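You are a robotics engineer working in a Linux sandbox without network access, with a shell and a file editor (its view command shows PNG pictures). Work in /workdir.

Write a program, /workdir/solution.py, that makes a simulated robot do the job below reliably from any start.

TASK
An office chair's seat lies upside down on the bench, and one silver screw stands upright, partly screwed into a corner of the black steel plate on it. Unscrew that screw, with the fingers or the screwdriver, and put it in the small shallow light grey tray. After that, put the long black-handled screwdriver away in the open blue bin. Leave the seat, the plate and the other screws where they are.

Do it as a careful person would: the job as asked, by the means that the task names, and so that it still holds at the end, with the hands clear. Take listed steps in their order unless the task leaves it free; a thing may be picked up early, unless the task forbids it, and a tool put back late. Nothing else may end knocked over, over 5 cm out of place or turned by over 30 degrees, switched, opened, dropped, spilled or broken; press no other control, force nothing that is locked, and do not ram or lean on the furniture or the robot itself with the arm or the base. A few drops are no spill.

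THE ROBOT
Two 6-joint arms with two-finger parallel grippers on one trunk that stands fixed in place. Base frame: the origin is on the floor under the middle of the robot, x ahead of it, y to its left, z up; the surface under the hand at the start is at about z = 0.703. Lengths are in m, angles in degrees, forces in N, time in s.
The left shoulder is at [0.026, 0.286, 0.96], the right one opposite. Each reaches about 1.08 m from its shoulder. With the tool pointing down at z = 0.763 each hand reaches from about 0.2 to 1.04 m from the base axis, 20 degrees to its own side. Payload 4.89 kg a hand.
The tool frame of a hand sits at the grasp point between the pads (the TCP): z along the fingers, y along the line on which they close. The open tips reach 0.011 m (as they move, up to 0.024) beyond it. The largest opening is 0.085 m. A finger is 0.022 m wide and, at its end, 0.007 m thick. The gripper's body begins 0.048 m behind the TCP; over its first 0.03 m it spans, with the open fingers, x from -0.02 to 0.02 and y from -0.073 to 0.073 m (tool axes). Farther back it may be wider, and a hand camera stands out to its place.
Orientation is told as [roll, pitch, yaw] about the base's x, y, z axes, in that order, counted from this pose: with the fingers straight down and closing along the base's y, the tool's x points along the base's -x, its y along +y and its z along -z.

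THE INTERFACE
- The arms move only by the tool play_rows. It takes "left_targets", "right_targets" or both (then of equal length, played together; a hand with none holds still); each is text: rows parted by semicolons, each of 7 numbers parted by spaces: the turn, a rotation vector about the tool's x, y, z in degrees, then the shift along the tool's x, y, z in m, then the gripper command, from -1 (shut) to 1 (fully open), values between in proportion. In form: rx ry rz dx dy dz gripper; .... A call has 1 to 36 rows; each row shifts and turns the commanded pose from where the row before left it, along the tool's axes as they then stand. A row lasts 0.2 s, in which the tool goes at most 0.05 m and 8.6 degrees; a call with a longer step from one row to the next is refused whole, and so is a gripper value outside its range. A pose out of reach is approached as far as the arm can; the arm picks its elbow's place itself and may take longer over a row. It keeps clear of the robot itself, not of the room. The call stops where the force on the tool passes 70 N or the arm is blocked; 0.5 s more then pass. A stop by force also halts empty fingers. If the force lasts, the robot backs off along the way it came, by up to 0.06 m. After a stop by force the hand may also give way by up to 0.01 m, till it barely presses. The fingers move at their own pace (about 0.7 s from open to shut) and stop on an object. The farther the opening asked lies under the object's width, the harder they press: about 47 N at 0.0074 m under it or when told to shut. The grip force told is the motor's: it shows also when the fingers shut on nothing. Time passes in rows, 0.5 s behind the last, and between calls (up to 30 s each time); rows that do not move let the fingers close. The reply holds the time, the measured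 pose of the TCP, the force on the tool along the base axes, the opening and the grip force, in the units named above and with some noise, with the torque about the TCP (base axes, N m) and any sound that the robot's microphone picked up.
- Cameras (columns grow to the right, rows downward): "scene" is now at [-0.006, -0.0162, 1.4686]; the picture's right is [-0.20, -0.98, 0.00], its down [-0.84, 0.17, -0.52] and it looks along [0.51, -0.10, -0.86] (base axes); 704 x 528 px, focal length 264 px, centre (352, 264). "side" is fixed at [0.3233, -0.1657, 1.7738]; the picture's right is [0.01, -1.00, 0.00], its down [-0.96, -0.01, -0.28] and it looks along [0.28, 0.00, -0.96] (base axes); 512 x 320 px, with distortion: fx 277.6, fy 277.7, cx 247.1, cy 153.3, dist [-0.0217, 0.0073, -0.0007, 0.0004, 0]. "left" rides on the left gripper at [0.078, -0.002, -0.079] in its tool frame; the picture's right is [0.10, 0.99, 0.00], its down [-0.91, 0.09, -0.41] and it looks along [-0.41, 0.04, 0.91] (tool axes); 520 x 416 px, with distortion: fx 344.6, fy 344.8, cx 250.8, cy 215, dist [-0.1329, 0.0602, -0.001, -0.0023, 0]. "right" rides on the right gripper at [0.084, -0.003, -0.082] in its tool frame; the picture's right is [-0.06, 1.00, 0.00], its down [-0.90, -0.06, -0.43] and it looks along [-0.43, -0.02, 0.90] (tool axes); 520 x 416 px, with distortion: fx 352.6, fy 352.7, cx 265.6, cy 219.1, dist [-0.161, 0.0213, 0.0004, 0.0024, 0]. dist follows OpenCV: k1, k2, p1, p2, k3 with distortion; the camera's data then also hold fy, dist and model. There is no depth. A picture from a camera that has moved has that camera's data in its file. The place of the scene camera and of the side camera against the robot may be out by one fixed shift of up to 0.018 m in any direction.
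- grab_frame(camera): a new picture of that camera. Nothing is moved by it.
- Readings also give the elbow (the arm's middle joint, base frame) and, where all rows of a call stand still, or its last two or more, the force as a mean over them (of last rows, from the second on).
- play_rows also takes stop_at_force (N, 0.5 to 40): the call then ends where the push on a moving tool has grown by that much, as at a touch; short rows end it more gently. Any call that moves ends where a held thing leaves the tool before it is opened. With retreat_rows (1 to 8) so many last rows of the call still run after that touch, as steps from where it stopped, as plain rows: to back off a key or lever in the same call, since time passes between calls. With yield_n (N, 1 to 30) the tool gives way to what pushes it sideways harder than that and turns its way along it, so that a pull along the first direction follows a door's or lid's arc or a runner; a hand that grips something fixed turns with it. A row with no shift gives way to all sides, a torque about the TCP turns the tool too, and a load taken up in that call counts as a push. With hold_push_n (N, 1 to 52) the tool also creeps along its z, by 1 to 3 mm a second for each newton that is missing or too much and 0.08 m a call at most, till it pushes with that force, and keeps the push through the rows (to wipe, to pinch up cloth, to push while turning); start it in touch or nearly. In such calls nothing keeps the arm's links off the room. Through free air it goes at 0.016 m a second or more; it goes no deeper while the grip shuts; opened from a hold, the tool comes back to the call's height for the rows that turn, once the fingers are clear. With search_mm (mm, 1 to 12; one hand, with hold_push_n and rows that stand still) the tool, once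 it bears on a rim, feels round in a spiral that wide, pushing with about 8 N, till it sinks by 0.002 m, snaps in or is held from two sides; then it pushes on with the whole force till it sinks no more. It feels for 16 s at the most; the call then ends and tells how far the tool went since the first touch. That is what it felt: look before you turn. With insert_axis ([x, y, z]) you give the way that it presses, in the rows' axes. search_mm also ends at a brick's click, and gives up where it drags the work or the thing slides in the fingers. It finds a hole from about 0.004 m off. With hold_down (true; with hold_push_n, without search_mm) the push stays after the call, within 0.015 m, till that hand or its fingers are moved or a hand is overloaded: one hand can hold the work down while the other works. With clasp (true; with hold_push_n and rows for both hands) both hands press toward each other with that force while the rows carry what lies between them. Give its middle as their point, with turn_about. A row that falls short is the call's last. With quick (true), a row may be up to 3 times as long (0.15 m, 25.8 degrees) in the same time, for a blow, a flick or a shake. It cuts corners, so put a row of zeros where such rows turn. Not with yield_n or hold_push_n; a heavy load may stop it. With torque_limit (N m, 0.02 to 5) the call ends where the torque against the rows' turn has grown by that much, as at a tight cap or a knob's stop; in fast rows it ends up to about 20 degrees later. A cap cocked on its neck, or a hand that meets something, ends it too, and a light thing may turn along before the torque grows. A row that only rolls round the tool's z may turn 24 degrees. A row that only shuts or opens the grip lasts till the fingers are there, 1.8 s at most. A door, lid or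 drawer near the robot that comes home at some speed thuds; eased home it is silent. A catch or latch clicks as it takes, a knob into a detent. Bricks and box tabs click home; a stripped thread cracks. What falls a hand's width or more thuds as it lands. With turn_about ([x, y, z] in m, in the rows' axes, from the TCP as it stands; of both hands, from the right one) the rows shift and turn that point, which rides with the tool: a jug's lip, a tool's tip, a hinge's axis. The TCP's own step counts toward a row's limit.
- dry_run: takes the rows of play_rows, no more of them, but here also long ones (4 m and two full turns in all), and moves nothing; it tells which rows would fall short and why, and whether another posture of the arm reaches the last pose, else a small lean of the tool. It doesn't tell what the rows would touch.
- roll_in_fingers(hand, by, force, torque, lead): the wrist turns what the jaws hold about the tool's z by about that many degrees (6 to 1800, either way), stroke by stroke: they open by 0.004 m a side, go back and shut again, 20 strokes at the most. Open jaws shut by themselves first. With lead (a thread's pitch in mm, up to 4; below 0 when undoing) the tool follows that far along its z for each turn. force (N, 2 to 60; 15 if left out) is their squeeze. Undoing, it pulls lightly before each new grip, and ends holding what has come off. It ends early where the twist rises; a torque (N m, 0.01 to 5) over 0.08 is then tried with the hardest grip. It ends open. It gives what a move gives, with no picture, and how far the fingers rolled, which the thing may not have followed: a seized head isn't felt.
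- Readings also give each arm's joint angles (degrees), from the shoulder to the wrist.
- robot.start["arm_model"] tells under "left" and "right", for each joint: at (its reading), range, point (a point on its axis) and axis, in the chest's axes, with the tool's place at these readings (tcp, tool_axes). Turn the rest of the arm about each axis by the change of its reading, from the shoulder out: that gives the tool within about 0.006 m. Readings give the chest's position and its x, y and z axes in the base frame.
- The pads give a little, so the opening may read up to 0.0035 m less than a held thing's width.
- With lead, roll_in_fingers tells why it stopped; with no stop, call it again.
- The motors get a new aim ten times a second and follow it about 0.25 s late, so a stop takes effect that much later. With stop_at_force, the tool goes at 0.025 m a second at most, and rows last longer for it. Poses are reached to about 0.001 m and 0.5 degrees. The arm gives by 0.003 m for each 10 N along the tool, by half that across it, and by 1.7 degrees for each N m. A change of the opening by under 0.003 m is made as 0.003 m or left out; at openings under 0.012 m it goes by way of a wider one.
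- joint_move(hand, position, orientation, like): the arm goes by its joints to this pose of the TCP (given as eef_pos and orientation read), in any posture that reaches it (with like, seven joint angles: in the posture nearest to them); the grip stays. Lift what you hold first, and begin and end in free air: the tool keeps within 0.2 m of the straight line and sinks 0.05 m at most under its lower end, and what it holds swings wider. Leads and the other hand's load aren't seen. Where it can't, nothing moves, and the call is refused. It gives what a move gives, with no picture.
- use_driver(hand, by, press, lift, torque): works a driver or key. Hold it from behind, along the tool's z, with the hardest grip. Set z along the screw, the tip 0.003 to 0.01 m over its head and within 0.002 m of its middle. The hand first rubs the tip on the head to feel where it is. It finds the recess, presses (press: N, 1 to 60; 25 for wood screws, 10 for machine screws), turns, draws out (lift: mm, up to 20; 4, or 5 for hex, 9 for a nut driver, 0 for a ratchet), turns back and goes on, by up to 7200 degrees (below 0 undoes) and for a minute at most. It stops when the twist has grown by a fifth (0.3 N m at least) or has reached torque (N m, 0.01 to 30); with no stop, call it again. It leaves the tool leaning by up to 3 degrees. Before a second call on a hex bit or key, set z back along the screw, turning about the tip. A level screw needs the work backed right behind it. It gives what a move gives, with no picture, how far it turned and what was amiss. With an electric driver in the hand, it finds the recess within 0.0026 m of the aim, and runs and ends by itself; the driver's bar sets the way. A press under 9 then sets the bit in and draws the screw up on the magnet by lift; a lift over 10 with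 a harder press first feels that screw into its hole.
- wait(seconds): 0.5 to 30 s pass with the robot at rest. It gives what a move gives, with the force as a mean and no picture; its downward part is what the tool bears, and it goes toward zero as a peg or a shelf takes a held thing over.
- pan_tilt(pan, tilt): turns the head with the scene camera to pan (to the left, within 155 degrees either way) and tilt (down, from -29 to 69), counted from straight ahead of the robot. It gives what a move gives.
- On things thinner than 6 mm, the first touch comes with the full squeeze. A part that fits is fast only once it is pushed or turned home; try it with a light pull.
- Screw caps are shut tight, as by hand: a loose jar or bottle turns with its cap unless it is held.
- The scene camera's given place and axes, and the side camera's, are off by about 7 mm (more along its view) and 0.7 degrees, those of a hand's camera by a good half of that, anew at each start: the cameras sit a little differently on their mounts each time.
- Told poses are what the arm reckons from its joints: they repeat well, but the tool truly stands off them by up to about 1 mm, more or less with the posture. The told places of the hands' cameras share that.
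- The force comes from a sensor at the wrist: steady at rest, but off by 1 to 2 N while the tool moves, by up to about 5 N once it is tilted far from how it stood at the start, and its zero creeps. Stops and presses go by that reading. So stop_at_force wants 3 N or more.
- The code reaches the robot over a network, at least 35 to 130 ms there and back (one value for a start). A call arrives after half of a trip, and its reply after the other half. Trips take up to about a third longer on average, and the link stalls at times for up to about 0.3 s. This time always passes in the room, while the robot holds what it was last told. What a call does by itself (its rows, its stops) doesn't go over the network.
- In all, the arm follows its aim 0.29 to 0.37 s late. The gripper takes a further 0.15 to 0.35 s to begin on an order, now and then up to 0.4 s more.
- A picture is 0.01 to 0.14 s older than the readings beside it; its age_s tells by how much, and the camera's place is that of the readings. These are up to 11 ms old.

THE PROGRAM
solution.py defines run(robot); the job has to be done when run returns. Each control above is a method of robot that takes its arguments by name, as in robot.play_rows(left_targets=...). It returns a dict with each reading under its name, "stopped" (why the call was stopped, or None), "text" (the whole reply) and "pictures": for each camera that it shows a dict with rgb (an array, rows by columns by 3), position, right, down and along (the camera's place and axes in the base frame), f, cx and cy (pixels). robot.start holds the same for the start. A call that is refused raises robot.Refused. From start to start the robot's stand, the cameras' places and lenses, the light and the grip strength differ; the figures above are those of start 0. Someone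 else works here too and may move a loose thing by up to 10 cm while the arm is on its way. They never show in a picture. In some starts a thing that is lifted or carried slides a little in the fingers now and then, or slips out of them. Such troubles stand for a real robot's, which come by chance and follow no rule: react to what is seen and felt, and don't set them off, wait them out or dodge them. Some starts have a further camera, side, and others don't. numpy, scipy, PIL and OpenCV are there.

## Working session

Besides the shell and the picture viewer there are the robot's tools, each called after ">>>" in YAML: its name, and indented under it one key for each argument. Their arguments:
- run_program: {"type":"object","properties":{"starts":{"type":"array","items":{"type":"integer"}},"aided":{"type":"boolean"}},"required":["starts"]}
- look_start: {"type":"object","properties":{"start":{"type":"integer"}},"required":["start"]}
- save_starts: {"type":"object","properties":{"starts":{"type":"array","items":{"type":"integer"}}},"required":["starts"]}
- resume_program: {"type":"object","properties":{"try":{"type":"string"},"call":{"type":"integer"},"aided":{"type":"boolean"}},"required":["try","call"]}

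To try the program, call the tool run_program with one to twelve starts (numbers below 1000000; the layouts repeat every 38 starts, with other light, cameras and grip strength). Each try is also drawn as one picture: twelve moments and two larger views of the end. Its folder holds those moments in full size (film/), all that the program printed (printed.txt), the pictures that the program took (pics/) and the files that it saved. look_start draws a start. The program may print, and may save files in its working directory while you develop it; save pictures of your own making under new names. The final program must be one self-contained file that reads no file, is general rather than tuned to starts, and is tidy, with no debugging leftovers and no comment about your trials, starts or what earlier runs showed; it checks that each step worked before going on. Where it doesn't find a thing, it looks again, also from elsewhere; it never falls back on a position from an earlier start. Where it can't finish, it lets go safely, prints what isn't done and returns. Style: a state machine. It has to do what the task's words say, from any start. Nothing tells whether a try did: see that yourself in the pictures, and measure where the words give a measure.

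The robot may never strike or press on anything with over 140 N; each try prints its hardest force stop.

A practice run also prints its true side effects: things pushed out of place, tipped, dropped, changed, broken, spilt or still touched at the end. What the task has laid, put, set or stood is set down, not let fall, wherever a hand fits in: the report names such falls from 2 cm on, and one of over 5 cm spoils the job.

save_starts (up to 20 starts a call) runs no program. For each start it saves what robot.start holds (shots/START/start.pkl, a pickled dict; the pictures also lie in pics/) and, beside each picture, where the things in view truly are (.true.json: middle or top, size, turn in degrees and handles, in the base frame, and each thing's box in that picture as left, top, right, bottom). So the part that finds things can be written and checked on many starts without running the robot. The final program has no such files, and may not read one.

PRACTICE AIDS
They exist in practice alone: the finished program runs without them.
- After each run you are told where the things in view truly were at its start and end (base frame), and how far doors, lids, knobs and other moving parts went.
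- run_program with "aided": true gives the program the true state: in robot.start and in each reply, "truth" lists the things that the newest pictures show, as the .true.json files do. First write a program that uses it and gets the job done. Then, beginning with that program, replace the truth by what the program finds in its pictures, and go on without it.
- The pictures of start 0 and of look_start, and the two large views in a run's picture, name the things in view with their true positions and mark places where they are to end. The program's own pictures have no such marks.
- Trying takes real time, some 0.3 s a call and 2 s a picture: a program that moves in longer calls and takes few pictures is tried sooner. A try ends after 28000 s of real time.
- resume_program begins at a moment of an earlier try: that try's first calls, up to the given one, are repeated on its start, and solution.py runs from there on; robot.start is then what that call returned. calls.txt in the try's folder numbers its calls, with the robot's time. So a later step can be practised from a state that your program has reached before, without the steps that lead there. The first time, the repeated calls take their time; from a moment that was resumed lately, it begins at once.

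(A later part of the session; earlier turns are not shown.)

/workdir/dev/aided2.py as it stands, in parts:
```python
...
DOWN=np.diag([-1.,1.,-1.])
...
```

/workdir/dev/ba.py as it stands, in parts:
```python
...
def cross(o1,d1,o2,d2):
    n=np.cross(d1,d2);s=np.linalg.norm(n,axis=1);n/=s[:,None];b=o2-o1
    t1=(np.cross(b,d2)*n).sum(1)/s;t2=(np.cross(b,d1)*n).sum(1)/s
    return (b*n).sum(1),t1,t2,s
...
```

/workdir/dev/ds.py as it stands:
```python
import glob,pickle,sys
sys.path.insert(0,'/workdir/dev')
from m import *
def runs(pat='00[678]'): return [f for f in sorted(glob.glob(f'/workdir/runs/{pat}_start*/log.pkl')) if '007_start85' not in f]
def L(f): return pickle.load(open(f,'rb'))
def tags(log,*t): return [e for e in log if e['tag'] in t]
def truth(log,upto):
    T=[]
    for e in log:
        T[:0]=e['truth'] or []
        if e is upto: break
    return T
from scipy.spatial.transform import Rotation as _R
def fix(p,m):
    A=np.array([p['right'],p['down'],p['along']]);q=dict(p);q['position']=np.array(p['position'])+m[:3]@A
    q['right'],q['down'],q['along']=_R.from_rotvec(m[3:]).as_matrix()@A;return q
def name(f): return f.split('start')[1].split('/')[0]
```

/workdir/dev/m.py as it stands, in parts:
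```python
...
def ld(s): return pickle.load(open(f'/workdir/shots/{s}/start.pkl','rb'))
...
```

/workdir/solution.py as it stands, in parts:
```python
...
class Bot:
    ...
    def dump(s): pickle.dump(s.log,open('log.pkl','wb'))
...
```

View /workdir/v/a.png

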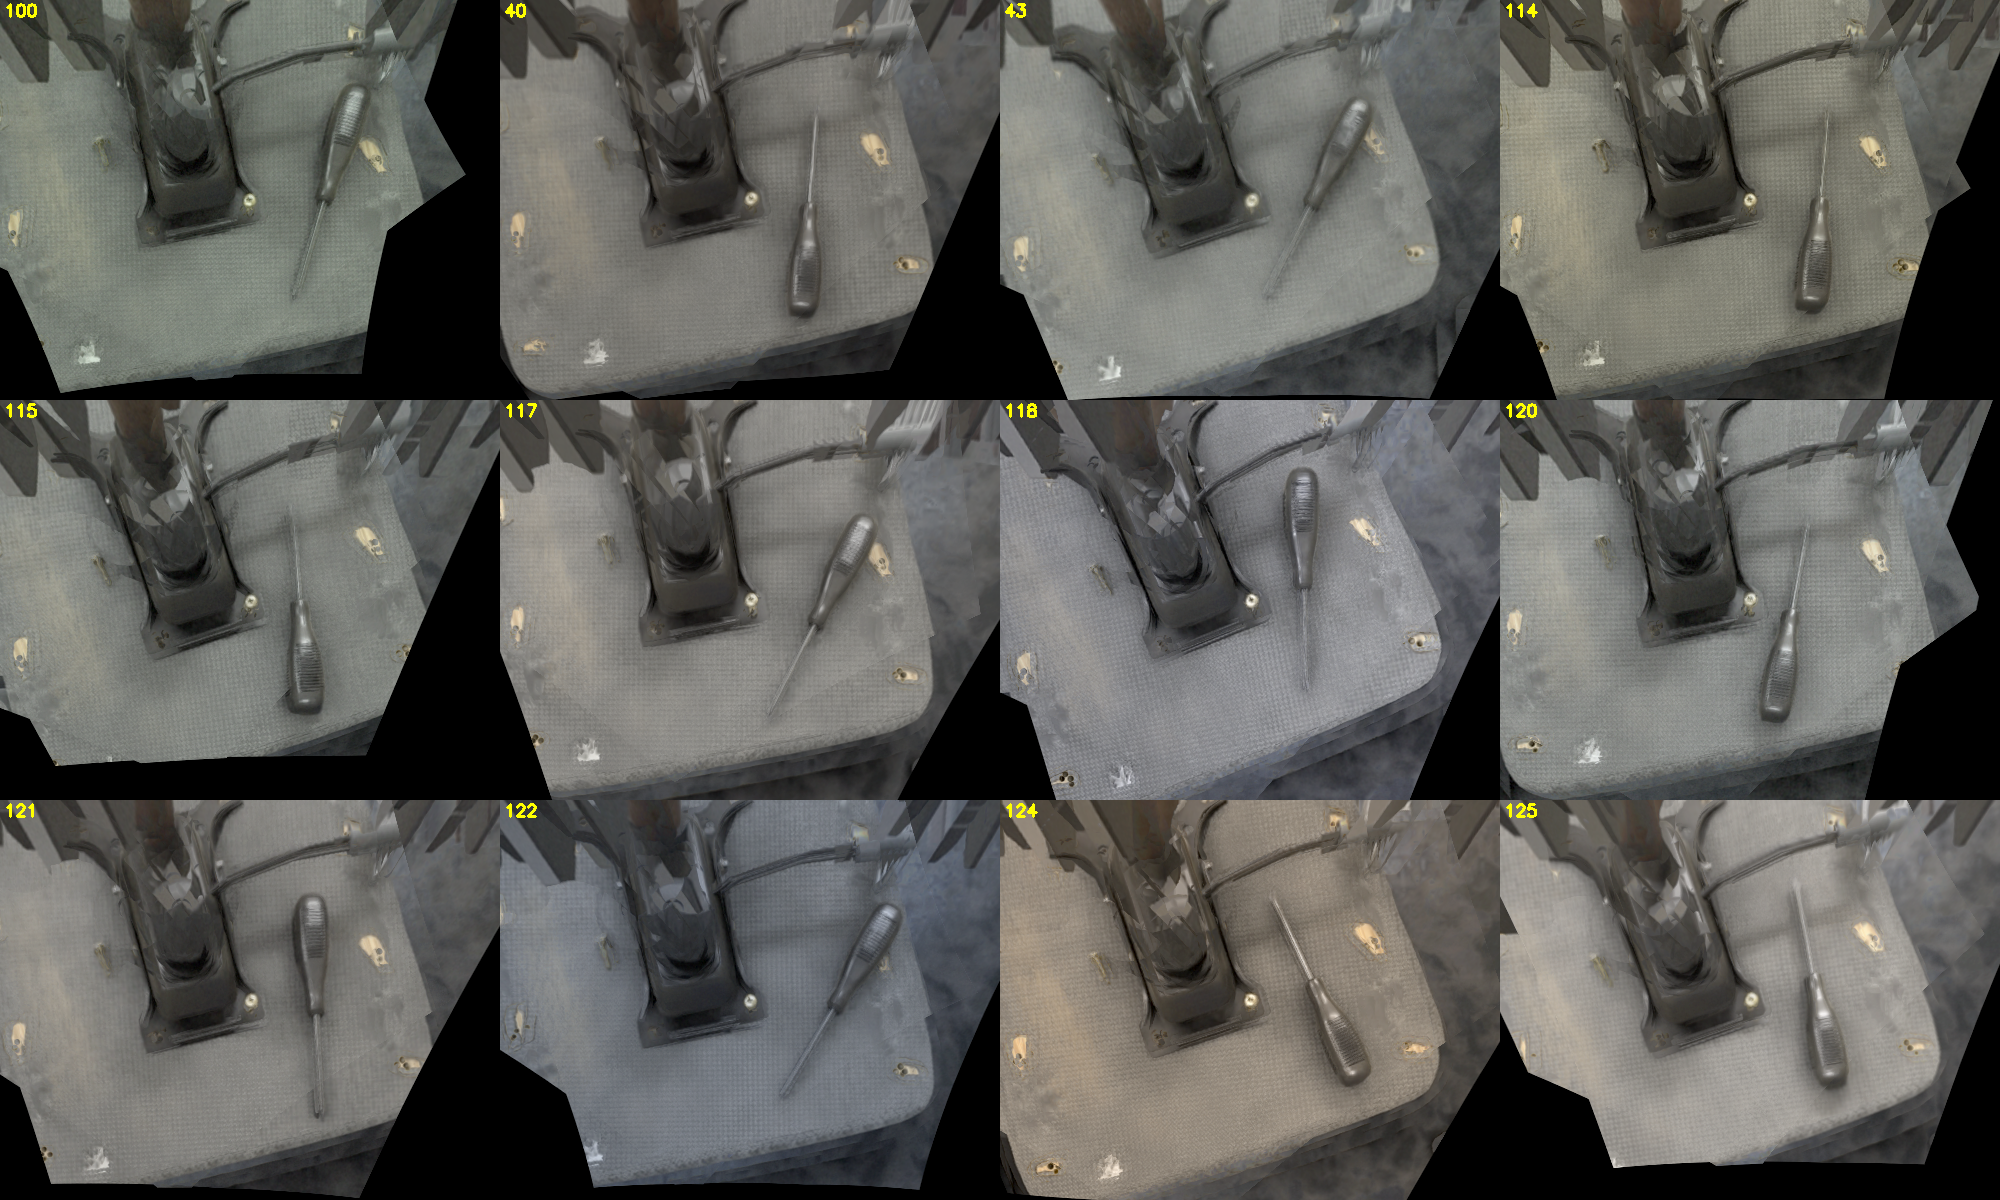

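```bash
cd /workdir/dev && python -c "
from ds import *
S=[ld(s) for s in range(38)]
for h in('left','right'):
    P=np.array([s[h+'_eef_pos'] for s in S]);O=np.array([s[h+'_orientation'] for s in S]);print(h,P.min(0),P.max(0),O.min(0),O.max(0))
    from lib0 import *
    C=np.array([(np.array(s['pictures'][h]['position'])-s[h+'_eef_pos'])@(Rot.from_euler('xyz',s[h+'_orientation'],degrees=True).as_matrix()@DOWN) for s in S]);print(C.min(0),C.max(0))
    print(set(s['pictures'][h]['rgb'].shape for s in S),min(s['pictures'][h]['f'] for s in S),max(s['pictures'][h]['f'] for s in S))
import pprint;pprint.pprint(S[0]['arm_model'],width=200,compact=True);print([k for k in S[0]]);print({k:v for k,v in S[0]['pictures']['left'].items() if k!='rgb'})
print(S[0]['text'][:1500])
log=L(runs()[6]);T=truth(log,log[-1]);seen=set()
for x in T:
    if x['name'] not in seen: seen.add(x['name']);print(x['name'],x['centre'],x['size'],x['foot_top_z'])
"
```

```text
left [0.5054 0.1016 1.0243] [0.6923 0.41   1.1551] [-0.1 -0.1 -0.2] [0.1 0.1 0.1]
[ 0.0749 -0.005  -0.0849] [ 0.0846  0.0076 -0.0777]
{(416, 520, 3)} 284.2 389.4
right [ 0.4944 -0.4033  1.0283] [ 0.6735 -0.0999  1.1468] [-0.1 -0.1 -0.2] [0.1 0.1 0.1]
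[ 0.0763 -0.0057 -0.085 ] [ 0.0879  0.0061 -0.0759]
{(416, 520, 3)} 288.4 384.5
{'left': {'at': [14.17, 5.89, 0.0, 96.98, 102.84, 90.0, 14.17],
          'axis': [[0.0, 0.0, -1.0], [0.2448, 0.9696, 0.0], [0.0, 0.0, 0.0], [0.2448, 0.9696, 0.0], [-0.2448, -0.9696, 0.0], [0.9696, -0.2448, -0.0004], [0.0004, -0.0001, 1.0]],
          'point': [[0.06, 0.42, 0.0], [0.0262, 0.2862, 0.0], [0.0262, 0.2862, 0.0], [0.1006, 0.4025, 0.4228], [0.4711, 0.309, 0.3355], [0.44, 0.1859, 0.3355], [0.5369, 0.1614, 0.2354]],
          'range': [[-170.0, 170.0], [-95.0, 112.0], [0.0, 0.0], [2.0, 164.0], [-66.0, 273.0], [-170.0, 170.0], [-175.0, 175.0]],
          'slides': [False, False, False, False, False, False, False],
          'tcp': [0.5369, 0.1614, 0.0934],
          'tool_axes': [[-1.0, 0.0, 0.0004], [0.0, 1.0, 0.0001], [-0.0004, 0.0001, -1.0]]},
 'right': {'at': [-11.5, 11.82, 0.0, 85.72, 97.46, 89.96, -11.51],
           'axis': [[0.0, 0.0, 1.0], [0.1993, 0.9799, 0.0], [0.0, 0.0, 0.0], [0.1993, 0.9799, 0.0], [-0.1993, -0.9799, 0.0], [-0.9799, 0.1993, 0.0013], [-0.0012, 0.0009, -1.0]],
           'point': [[0.06, -0.42, 0.0], [0.0875, -0.2848, 0.0], [0.0875, -0.2848, 0.0], [0.1467, -0.4305, 0.416], [0.5275, -0.5079, 0.3645], [0.5528, -0.3835, 0.3645], [0.6507, -0.4033, 0.2644]],
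           'range': [[-170.0, 170.0], [-95.0, 112.0], [0.0, 0.0], [2.0, 164.0], [-66.0, 273.0], [-170.0, 170.0], [-175.0, 175.0]],
           'slides': [False, False, False, False, False, False, False],
           'tcp': [0.6505, -0.4032, 0.1224],
           'tool_axes': [[-1.0, -0.0003, 0.0012], [-0.0003, 1.0, 0.0009], [-0.0012, 0.0009, -1.0]]}}
['stopped', 'text', 'time', 'left_eef_pos', 'left_orientation', 'left_ft_force', 'left_moment', 'left_opening', 'left_gripper_force', 'left_joint angles', 'left_elbow', 'right_eef_pos', 'right_orientation', 'right_ft_force', 'right_moment', 'right_opening', 'right_gripper_force', 'right_joint angles', 'right_elbow', 'chest position', 'chest axes', 'head pan, tilt', 'pictures', 'arm_model']
{'position': array([0.4591, 0.1602, 1.1323]), 'right': array([-0.1004,  0.9949, -0.0001]), 'down': array([0.9061, 0.0915, 0.4131]), 'along': array([ 0.411 ,  0.0414, -0.9107]), 'f': 344.6, 'cx': 250.8, 'cy': 215.0, 'fy': 344.8, 'dist': array([-0.1329,  0.0602, -0.001 , -0.0023,  0.    ]), 'model': 'radial', 'age_s': 0.039}
time: 0.0
left_eef_pos: [0.5369, 0.1615, 1.0535]
left_orientation: [0.0, 0.0, 0.0]
left_ft_force: [0.0, 0.0, 0.0]
left_moment: [0.0, 0.0, 0.0]
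left_opening: 0.0852
left_gripper_force: 0.1
left_joint angles: [14.2, 5.9, 0.0, 97.0, 102.8, 90.0, 14.2]
left_elbow: [0.1011, 0.4031, 1.383]
right_eef_pos: [0.6504, -0.4033, 1.0823]
right_orientation: [0.1, 0.1, 0.0]
right_ft_force: [0.0, 0.0, 0.0]
right_moment: [0.0, 0.0, 0.0]
right_opening: 0.0852
right_gripper_force: 0.0
right_joint angles: [-11.5, 11.8, 0.0, 85.7, 97.5, 90.0, -11.5]
right_elbow: [0.1469, -0.4311, 1.3759]
chest position: [0.0, 0.0, 0.96]
chest axes: [[1.0, -0.0001, 0.0], [0.0001, 1.0, 0.0], [0.0, 0.0, 1.0]]
head pan, tilt: [-11.4, 58.8]
long cross-head screwdriver [0.452, -0.124, 0.72] [0.034, 0.034, 0.217] [0.698, 0.741]
blue parts bin [0.452, -0.129, 0.762] [0.156, 0.232, 0.118] [0.703, 0.821]
scrubbing brush [0.483, -0.657, 0.745] [0.163, 0.063, 0.084] [0.703, 0.787]Traceback (most recent call last):
  File "<string>", line 13, in <module>
    if x['name'] not in seen: seen.add(x['name']);print(x['name'],x['centre'],x['size'],x['foot_top_z'])
                                                                              ~^^^^^^^^
KeyError: 'size'
```

```bash
mkdir -p /workdir/dev/src && cd /workdir/dev/src && cat > 00_head.py <<'EOF'
"""Unscrews the upright screw from a chair seat's plate, lays it in the tray and stows the screwdriver in the bin.

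Everything is located with the hand cameras, whose mounts are calibrated on the way from matching picture features.
Lengths are in m, angles in degrees and forces in N. A pose is a pair (position, rotation matrix) in the base frame.
"""
import itertools
from collections import Counter, namedtuple

import cv2
import numpy as np
from scipy.optimize import least_squares
from scipy.spatial import cKDTree
from scipy.spatial.transform import Rotation

UP = np.array([0.0, 0.0, 1.0])
FINGERS_DOWN = np.diag([-1.0, 1.0, -1.0])
FULL_OPENING = 0.085
FINGERTIP = 0.024

EOF
cat > 10_geom.py <<'EOF'

# ---------------------------------------------------------------- geometry

def unit(vectors):
    return vectors / np.maximum(np.linalg.norm(vectors, axis=-1, keepdims=True), 1e-12)


def turn(vector):
    return Rotation.from_rotvec(vector, degrees=True).as_matrix()


def turn_between(start, end):
    return Rotation.from_matrix(start.T @ end).as_rotvec(degrees=True)


def heading(yaw):
    yaw = np.radians(yaw)
    return np.stack([np.cos(yaw), np.sin(yaw), np.zeros_like(yaw)], axis=-1)


def yaw_of(vector):
    return np.degrees(np.arctan2(vector[1], vector[0]))


def nearest_half_turn(yaw, to=0.0):
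    return (yaw - to + 90) % 180 - 90 + to


def attitude(yaw, lean=0.0, roll=0.0):
    """Tool axes with the camera looking along yaw; lean swings the fingertips ahead, roll to the left."""
    return turn([0, 0, yaw]) @ turn([0, -lean, 0]) @ turn([roll, 0, 0]) @ FINGERS_DOWN


def raised(pose, height):
    return pose[0] + height * UP, pose[1]


def plane(centre, half, cell, yaw=0.0):
    """A level square grid of points; its columns run along yaw and its rows to the left of that."""
    steps = np.arange(-round(half / cell), round(half / cell) + 1) * cell
    return centre + steps[None, :, None] * heading(yaw) + steps[:, None, None] * heading(yaw + 90)


def placed(balls, pose):
    """Balls (x, y, z, radius) given in a pose's own frame, moved into the frame that the pose is given in."""
    return np.c_[balls[:, :3] @ pose[1].T + pose[0], balls[:, 3]]


def finger_balls(opening, side):
    """One finger and its linkage as balls in the tool frame."""
    swing = np.arccos((opening / 2 - 0.0057) / 0.0575)
    pivot = np.array([0.0132, -0.077]) + 0.0575 * np.array([np.cos(swing), np.sin(swing)])
    knuckle = np.array([0.0306, -0.083]) + 0.0317 * np.array([np.cos(swing - 0.99), np.sin(swing - 0.99)])
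    half = [(0.009, y, z, 0.0065) for y, z in np.linspace(knuckle, pivot + [0.018, -0.0065], 4)]
    half += [(0.008, opening / 2 + 0.004, pivot[1] + 0.041, 0.004), (0.006, opening / 2 + 0.007, pivot[1] + 0.015, 0.007)]
    return np.vstack([np.array(half) * [front, side, 1, 1] for front in (-1, 1)])


def hand_balls(opening):
    """The fingers, the gripper's body and its camera as balls in the tool frame."""
    camera = [(0.084 + 0.0091 * a - 0.0041 * c, 0.01 * b, -0.093 + 0.0041 * a + 0.0091 * c, 0.006)
              for a, b, c in itertools.product((-1, 1), repeat=3)]
    body = [(0, 0, -0.10, 0.04), (0, 0, -0.14, 0.042), (0, 0, -0.18, 0.045), (0.06, 0, -0.115, 0.008),
            (-0.045, 0, -0.12, 0.015)]
    return np.vstack([finger_balls(opening, -1), finger_balls(opening, 1), camera, body])

EOF
cat > 20_cam.py <<'EOF'

# ---------------------------------------------------------------- cameras

class View:
    """One hand-camera picture. Pixels that the hand or its load hide hold NaN."""

    def __init__(self, camera, picture, screens):
        self.camera = camera
        self.told_origin = np.array(picture["position"], float)
        self.told_axes = np.array([picture["right"], picture["down"], picture["along"]], float)
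        self.lens = np.array([[picture["f"], 0, picture["cx"]],
                              [0, picture.get("fy", picture["f"]), picture["cy"]], [0, 0, 1]], float)
        self.distortion = np.array(picture.get("dist", np.zeros(5)), float)
        self.rgb = np.array(picture["rgb"], np.float32)
        grey = (16 * np.sqrt(brightness(self.rgb))).astype(np.uint8)
        visible = np.ones(grey.shape, np.uint8)
        for balls in screens:
            shell = balls[:, None, :3] + (balls[:, None, 3:] + 0.002) * np.r_[np.eye(3), -np.eye(3)]
            cv2.fillConvexPoly(visible, cv2.convexHull(self.pixels(shell).reshape(-1, 2).astype(np.int32)), 0)
        self.rgb[visible == 0] = np.nan
        sift = cv2.SIFT_create(1200, contrastThreshold=0.012)
        spots, self.descriptors = sift.detectAndCompute(grey, cv2.erode(visible, np.ones((25, 25), np.uint8)))
        self.sights = np.zeros((0, 3))
        if spots:
            flat = cv2.undistortPoints(np.array([[spot.pt] for spot in spots]), self.lens, self.distortion)[:, 0]
            self.sights = unit(np.c_[flat, np.ones(len(flat))])

    @property
    def origin(self):
        return self.told_origin + self.camera.mount[:3] @ self.told_axes

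    def pixels(self, points):
        local = (points - self.origin) @ (turn(self.camera.mount[3:]) @ self.told_axes).T
        x, y = np.moveaxis(local[..., :2] / np.maximum(local[..., 2:], 0.005), -1, 0)
        k1, k2, p1, p2, k3 = self.distortion
        r2 = np.minimum(x * x + y * y, 2.0)
        radial = 1 + r2 * (k1 + r2 * (k2 + r2 * k3)) + np.clip(2 * p1 * y + 2 * p2 * x, -0.05, 0.05)
        return np.stack([x * radial + p2 * r2, y * radial + p1 * r2], -1) * self.lens.diagonal()[:2] + self.lens[:2, 2]

    def colours(self, points):
        """What the picture shows at a 2-D array of points."""
        return cv2.remap(self.rgb, self.pixels(points).astype(np.float32), None, cv2.INTER_LINEAR,
                         borderMode=cv2.BORDER_CONSTANT, borderValue=[np.nan] * 3)


class Camera:
    """A hand camera: its pictures, the correction to its told mount, and the points that it has triangulated."""

    MOUNT_SPREAD = np.array([0.004, 0.004, 0.005, 0.4, 0.4, 0.4])

    def __init__(self):
        self.views = []
        self.matches = []
        self.mount = np.zeros(6)
        self.cloud = np.zeros((0, 3))

    def add(self, picture, screens):
        view = View(self, picture, screens)
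        for index, earlier in list(enumerate(self.views))[-8:]:
            if min(len(view.sights), len(earlier.sights)) < 2:
                continue
            for best, second in cv2.BFMatcher().knnMatch(view.descriptors, earlier.descriptors, 2):
                if best.distance < 0.7 * second.distance:
                    self.matches.append([[len(self.views), *view.sights[best.queryIdx]],
                                         [index, *earlier.sights[best.trainIdx]]])
        self.views.append(view)
        return view

    def crossings(self, matches, mount):
        """For each pair of matched sight lines: how far they miss each other, where they meet, and at what sine."""
        index = matches[..., 0].astype(int)
        axes = np.array([view.told_axes for view in self.views])
        origins = (np.array([view.told_origin for view in self.views]) + mount[:3] @ axes)[index]
        rays = np.einsum("npi,npij->npj", matches[..., 1:], (turn(mount[3:]) @ axes)[index])
        normal, baseline = np.cross(rays[:, 0], rays[:, 1]), origins[:, 1] - origins[:, 0]
        sine = np.linalg.norm(normal, axis=1) + 1e-9
        distance = (np.cross(baseline, rays[:, 1]) * normal).sum(1) / sine ** 2
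        return (baseline * normal).sum(1) / sine, origins[:, 0] + distance[:, None] * rays[:, 0], sine * (distance > 0.1)

    def calibrate(self):
        """Corrects the mount so that the sight lines to matched features meet."""
        matches = np.array(self.matches).reshape(-1, 2, 4)
        miss, _, sine = self.crossings(matches, self.mount)
        matches = matches[(np.abs(miss) < 0.015) & (sine > 0.08)]
        if len(matches) < 30:
            return
        pair = (matches[:, 0, 0] * len(self.views) + matches[:, 1, 0]).astype(int)
        weight = 2 * np.minimum(1, np.sqrt(15 / np.bincount(pair)[pair]))

        def errors(mount, tolerance):
            return np.r_[weight * np.arctan(self.crossings(matches, mount)[0] / tolerance), mount / self.MOUNT_SPREAD]

        for tolerance in (0.004, 0.001):
            self.mount = least_squares(errors, self.mount, x_scale=self.MOUNT_SPREAD, args=(tolerance,)).x
        miss, points, sine = self.crossings(matches, self.mount)
        self.cloud = points[(np.abs(miss) < 0.001) & (sine > 0.2)]


def brightness(rgb):
    return rgb.mean(-1)


def warmth(rgb):
    return (rgb[..., 0] + rgb[..., 1]) / 2 - rgb[..., 2]


def blueness(rgb):
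    return (rgb[..., 2] - rgb[..., 0]) / (rgb[..., 2] + rgb[..., 0] + 20)


def fused(layers, share, least=1):
    """The value that ranks at this share among the layers that see each cell; NaN where fewer than least do."""
    ranked = np.sort(layers, axis=0)
    count = np.isfinite(ranked).sum(0)
    value = np.take_along_axis(ranked, (share * np.maximum(count - 1, 0)).astype(int)[None], 0)[0]
    return np.where(count >= least, value, np.nan)


def blurred(image, sigma):
    """Gaussian blur that leaves out unseen cells."""
    seen = np.isfinite(image).astype(np.float32)
    total, weight = (cv2.GaussianBlur(layer, (0, 0), sigma) for layer in (np.nan_to_num(image), seen))
    return np.where(weight > 0.3, total / np.maximum(weight, 0.3), np.nan)


def fit_outline(views, shade, outline, guess, spread, searches):
    """Moves a model until its outline lies where shade falls off outward in the pictures.

    outline(parameters) gives points and their level outward normals. Returns the parameters, and the share of the
    visible outline that ended on an edge.
    """
    guess, spread = np.array(guess, float), np.array(spread, float)
    parameters = guess
    for search in searches:
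        points, normals = outline(parameters)
        steps = np.linspace(-search, search, 33)
        shades = np.array([shade(view.colours(points[:, None] + steps[:, None] * normals[:, None])) for view in views])
        fall = (shades[..., :-2] - shades[..., 2:]) * np.exp(-(steps[1:-1] / search) ** 2)
        seen_by, index = np.nonzero(np.isfinite(fall).all(-1))
        if len(index) < len(points) / 4:
            return parameters, 0.0
        fall = fall[seen_by, index]
        edge = points[index] + steps[1:-1][fall.argmax(1), None] * normals[index]
        weight = np.clip(fall.max(1) / (np.percentile(fall.max(1), 60) + 1e-9), 0, 1)
        origins = np.array([view.origin for view in views])[seen_by]
        across = unit(np.cross(edge - origins, np.cross(UP, normals[index])))

        def misses(trial):
            return ((outline(trial)[0][index] - edge) * across).sum(1)

        def errors(trial):
            return np.r_[weight * np.arcsinh(misses(trial) * 8 / search), (trial - guess) / spread]

        parameters = least_squares(errors, parameters, x_scale=spread).x
    return parameters, np.mean((np.abs(misses(parameters)) < search / 3) & (weight > 0.3))

EOF
cd .. && cat > mk.py <<'EOF'
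import glob,sys
src=''.join(open(f).read() for f in sorted(glob.glob('/workdir/dev/src/[0-9]*.py'))).rstrip('\n')+'\n'
open('/workdir/dev/final.py','w').write(src)
if len(sys.argv)>1:
    open('/workdir/solution.py','w').write(src+''.join(open('/workdir/dev/'+t).read() for t in sys.argv[1:] if t!='clean'))
EOF
cat > src/40_arm.py <<'EOF'

# ---------------------------------------------------------------- arms

class Arm:
    """One arm with its gripper and camera."""

    def __init__(self, robot, side):
        self.robot, self.side = robot, side
        self.mirror = 1 if side == "left" else -1
        self.base = np.array([0.06, 0.42 * self.mirror, 0.96])
        self.camera = Camera()
        self.reading = robot.start
        self.aim = self.pose
        self.aimed_opening = min(self.opening, FULL_OPENING)
        self.load = []

    @property
    def pose(self):
        angles = Rotation.from_euler("xyz", self.reading[self.side + "_orientation"], degrees=True)
        return np.array(self.reading[self.side + "_eef_pos"], float), angles.as_matrix() @ FINGERS_DOWN

    @property
    def height(self):
        return self.pose[0][2]

    @property
    def opening(self):
        return self.reading[self.side + "_opening"]

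    def wrist(self, pose):
        """The middles of the two wrist joints behind the tool, and the forearm's end in the shoulder's plane."""
        outer = pose[0] - 0.242 * pose[1][:, 2]
        span = outer - self.base
        offset = -0.134 * self.mirror
        sideways = heading(yaw_of(span) - np.degrees(np.arcsin(offset / max(np.hypot(*span[:2]), 0.2))) + 90)
        inner = outer - 0.1 * unit(np.cross(pose[1][:, 2], sideways))
        return np.array([outer, inner, inner - offset * sideways])

    def reaches(self, pose):
        return np.linalg.norm(self.wrist(pose)[2] - self.base) < 0.808

    def within_reach(self, pose, pivot=None):
        """The pose, leant outward about the pivot as far as the arm's length makes necessary."""
        pivot = pose[0] if pivot is None else pivot
        hinge = unit(np.cross(pose[0] - self.base, UP))
        for angle in range(45):
            lean = turn(hinge * angle)
            leant = pivot + lean @ (pose[0] - pivot), lean @ pose[1]
            if self.reaches(leant):
                break
        return leant

    def play(self, steps, **options):
        grip = np.clip(2 * self.aimed_opening / FULL_OPENING - 1, -1, 1)
        rows = [" ".join(f"{value:.5f}" for value in (*step, grip)) for step in steps]
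        for first in range(0, len(rows), 36):
            self.reading = self.robot.play_rows(**{self.side + "_targets": "; ".join(rows[first:first + 36])}, **options)
            if self.reading["stopped"]:
                self.aim = self.pose
                return False
        return True

    def move(self, *poses, guard=None, stride=0.04):
        """Goes through the poses in straight lines, and tells whether nothing stopped it on the way."""
        steps = []
        for pose in poses:
            shift, spin = pose[0] - self.aim[0], turn_between(self.aim[1], pose[1])
            count = int(max(np.linalg.norm(shift) / stride, np.linalg.norm(spin) / 8)) + 1
            steps += [(*spin / count, *shift @ self.aim[1] @ turn(spin * k / count) / count) for k in range(count)]
            self.aim = pose
        unhindered = self.play(steps + [np.zeros(6)], **({"stop_at_force": guard} if guard else {}))
        if self.reading[self.side + "_gripper_force"] < 3 or self.load:
            # Rows are relative, so the reckoned aim is drawn back toward the reading whenever the hand is free.
            position, axes = self.pose
            self.aim = (self.aim[0] + position) / 2, axes @ turn(turn_between(axes, self.aim[1]) / 2)
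        return unhindered

    def set_jaws(self, opening):
        self.aimed_opening = opening
        self.play([np.zeros(6)])

    def travel(self, pose, height):
        """Goes to the pose, crossing over at no less than this height."""
        over = [self.within_reach(raised(end, height - end[0][2])) for end in (self.aim, pose) if end[0][2] < height]
        return self.move(*over, pose)

    def viewpoint(self, target, distance, yaw, lean=0.0):
        axes = attitude(yaw, lean)
        sight = np.array([0.08, 0, -0.08]) + distance * np.array([-0.38, 0, 0.925])
        return self.within_reach((target - axes @ sight, axes), target)

    def picture(self):
        screens = [finger_balls(self.opening, -1), finger_balls(self.opening, 1), *self.load]
        picture = self.robot.grab_frame(camera=self.side)["pictures"][self.side]
        return self.camera.add(picture, [placed(balls, self.pose) for balls in screens])

EOF
cat > rec.py <<'EOF'


import pickle as _pk, contextlib as _cl, traceback as _tb
class _Rec:
    def __init__(s,r): s.r=r;s.start=r.start;s.Refused=r.Refused;s.log=[('start',{},r.start)];s.T=list(r.start.get('truth',[]));s.seen={};s.hook=None
    def __getattr__(s,n):
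        def f(**k):
            if s.hook: s.hook(s,n,k)
            x=getattr(s.r,n)(**k);s.log.append((n,k,x));s.T[:0]=x.get('truth',[])
            if 'heard' in x.get('text',''): print('HEARD',[l for l in x['text'].split('\n') if 'heard' in l],x.get('time'))
            if x.get('stopped'): print('  stop',len(s.log)-1,x['stopped'][:90],k.get('stop_at_force'))
            for t in x.get('truth',[]):
                if t['name'] in('screw tray','blue parts bin','long cross-head screwdriver') and 'time' in x:
                    o=s.seen.get(t['name'],t['centre']);s.seen[t['name']]=t['centre']
                    if np.linalg.norm(np.subtract(o,t['centre']))>.004 and ('driver' not in t['name'] or x.get('left_gripper_force',9)+x.get('right_gripper_force',9)<3): print('MOVED',t['name'],o,t['centre'],x['time'],x.get('left_eef_pos'),len(s.log)-1)
            return x
        return f
    def find(s,n,c=lambda x:True): return next((x for x in s.T if n in x['name'] and c(x)),None)
_run=run
def run(robot):
    np.set_printoptions(precision=4,suppress=True,linewidth=200)
    r=_Rec(robot);r.hook=globals().get('_hook')
    try:
        with open('out.txt','w') as f,_cl.redirect_stdout(f):
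            try: _run(r)
            except Exception: _tb.print_exc(file=f)
    finally: _pk.dump(r.log,open('rec.pkl','wb'))
    print(open('out.txt').read().strip().split('\n')[-1][:200])
EOF
cat > collect.py <<'EOF'

SURVEY=[((0.86,0.30),0.48,-15,10),((0.88,0.12),0.48,15,10),((0.86,0.16),0.44,65,5),((0.80,-0.05),0.46,30,0),((0.70,-0.20),0.50,-25,0),((0.55,-0.10),0.52,20,-10),((0.52,0.08),0.52,-30,-10)]
def run(robot):
    L,R=Arm(robot,'left'),Arm(robot,'right')
    R.move((np.array([.42,-.58,1.12]),attitude(45,10)))
    for (x,y),d,yaw,lean in SURVEY:
        p=L.viewpoint(np.array([x,y,.76]),d,yaw,lean);L.move(p);L.picture();print(p[0],L.pose[0],L.reading['left_joint angles'])
    b=robot.find('parts bin');c=np.array([*b['centre'][:2],b['foot_top_z'][1]]);a=b['yaw']+90
    for dx,dy,yaw in((-.06,.045,0),(.05,.04,20),(0,-.045,-20)):
        eye=c+dx*heading(a)+dy*heading(a+90)+.30*UP;A=attitude(a+yaw,-16-np.degrees(dx/.3))
        L.move(L.within_reach((eye-A@[.08,0,-.08],A)));L.picture();print(L.aim[0],L.pose[0],L.reading['left_joint angles'])
    t=np.array(robot.find('screw tray')['centre'])
    for yaw,lean in((-45,0),(25,0)):
        L.move(L.viewpoint(t,.32,yaw,lean));L.picture();print(L.aim[0],L.pose[0],L.reading['left_joint angles'])
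    d=robot.find('driver');t=np.array(d['centre']);a=nearest_half_turn(d['yaw'])
    for ds,yaw,lean in((.32,a-30,0),(.32,a+40,0),(.25,a,0)):
        L.move(L.viewpoint(t,ds,yaw,lean));L.picture();print(L.aim[0],L.pose[0],L.reading['left_joint angles'])
    s=robot.find('machine screw',lambda x:x['tilt']<10);top=np.array([*s['centre'][:2],s['foot_top_z'][1]]);k=s['yaw']+136
    L.set_jaws(.024)
    for yaw,lean,ht in((k-20,0,.15),(k,20,.06),(k+35,0,.06),(k-35,0,.06)):
        A=attitude(yaw,lean);L.move(L.within_reach((top-A[:,2]*ht,A),top));L.picture()
    print('ok')
EOF
python mk.py collect.py rec.py && python -c "import final"
```

```text
(no output)
```

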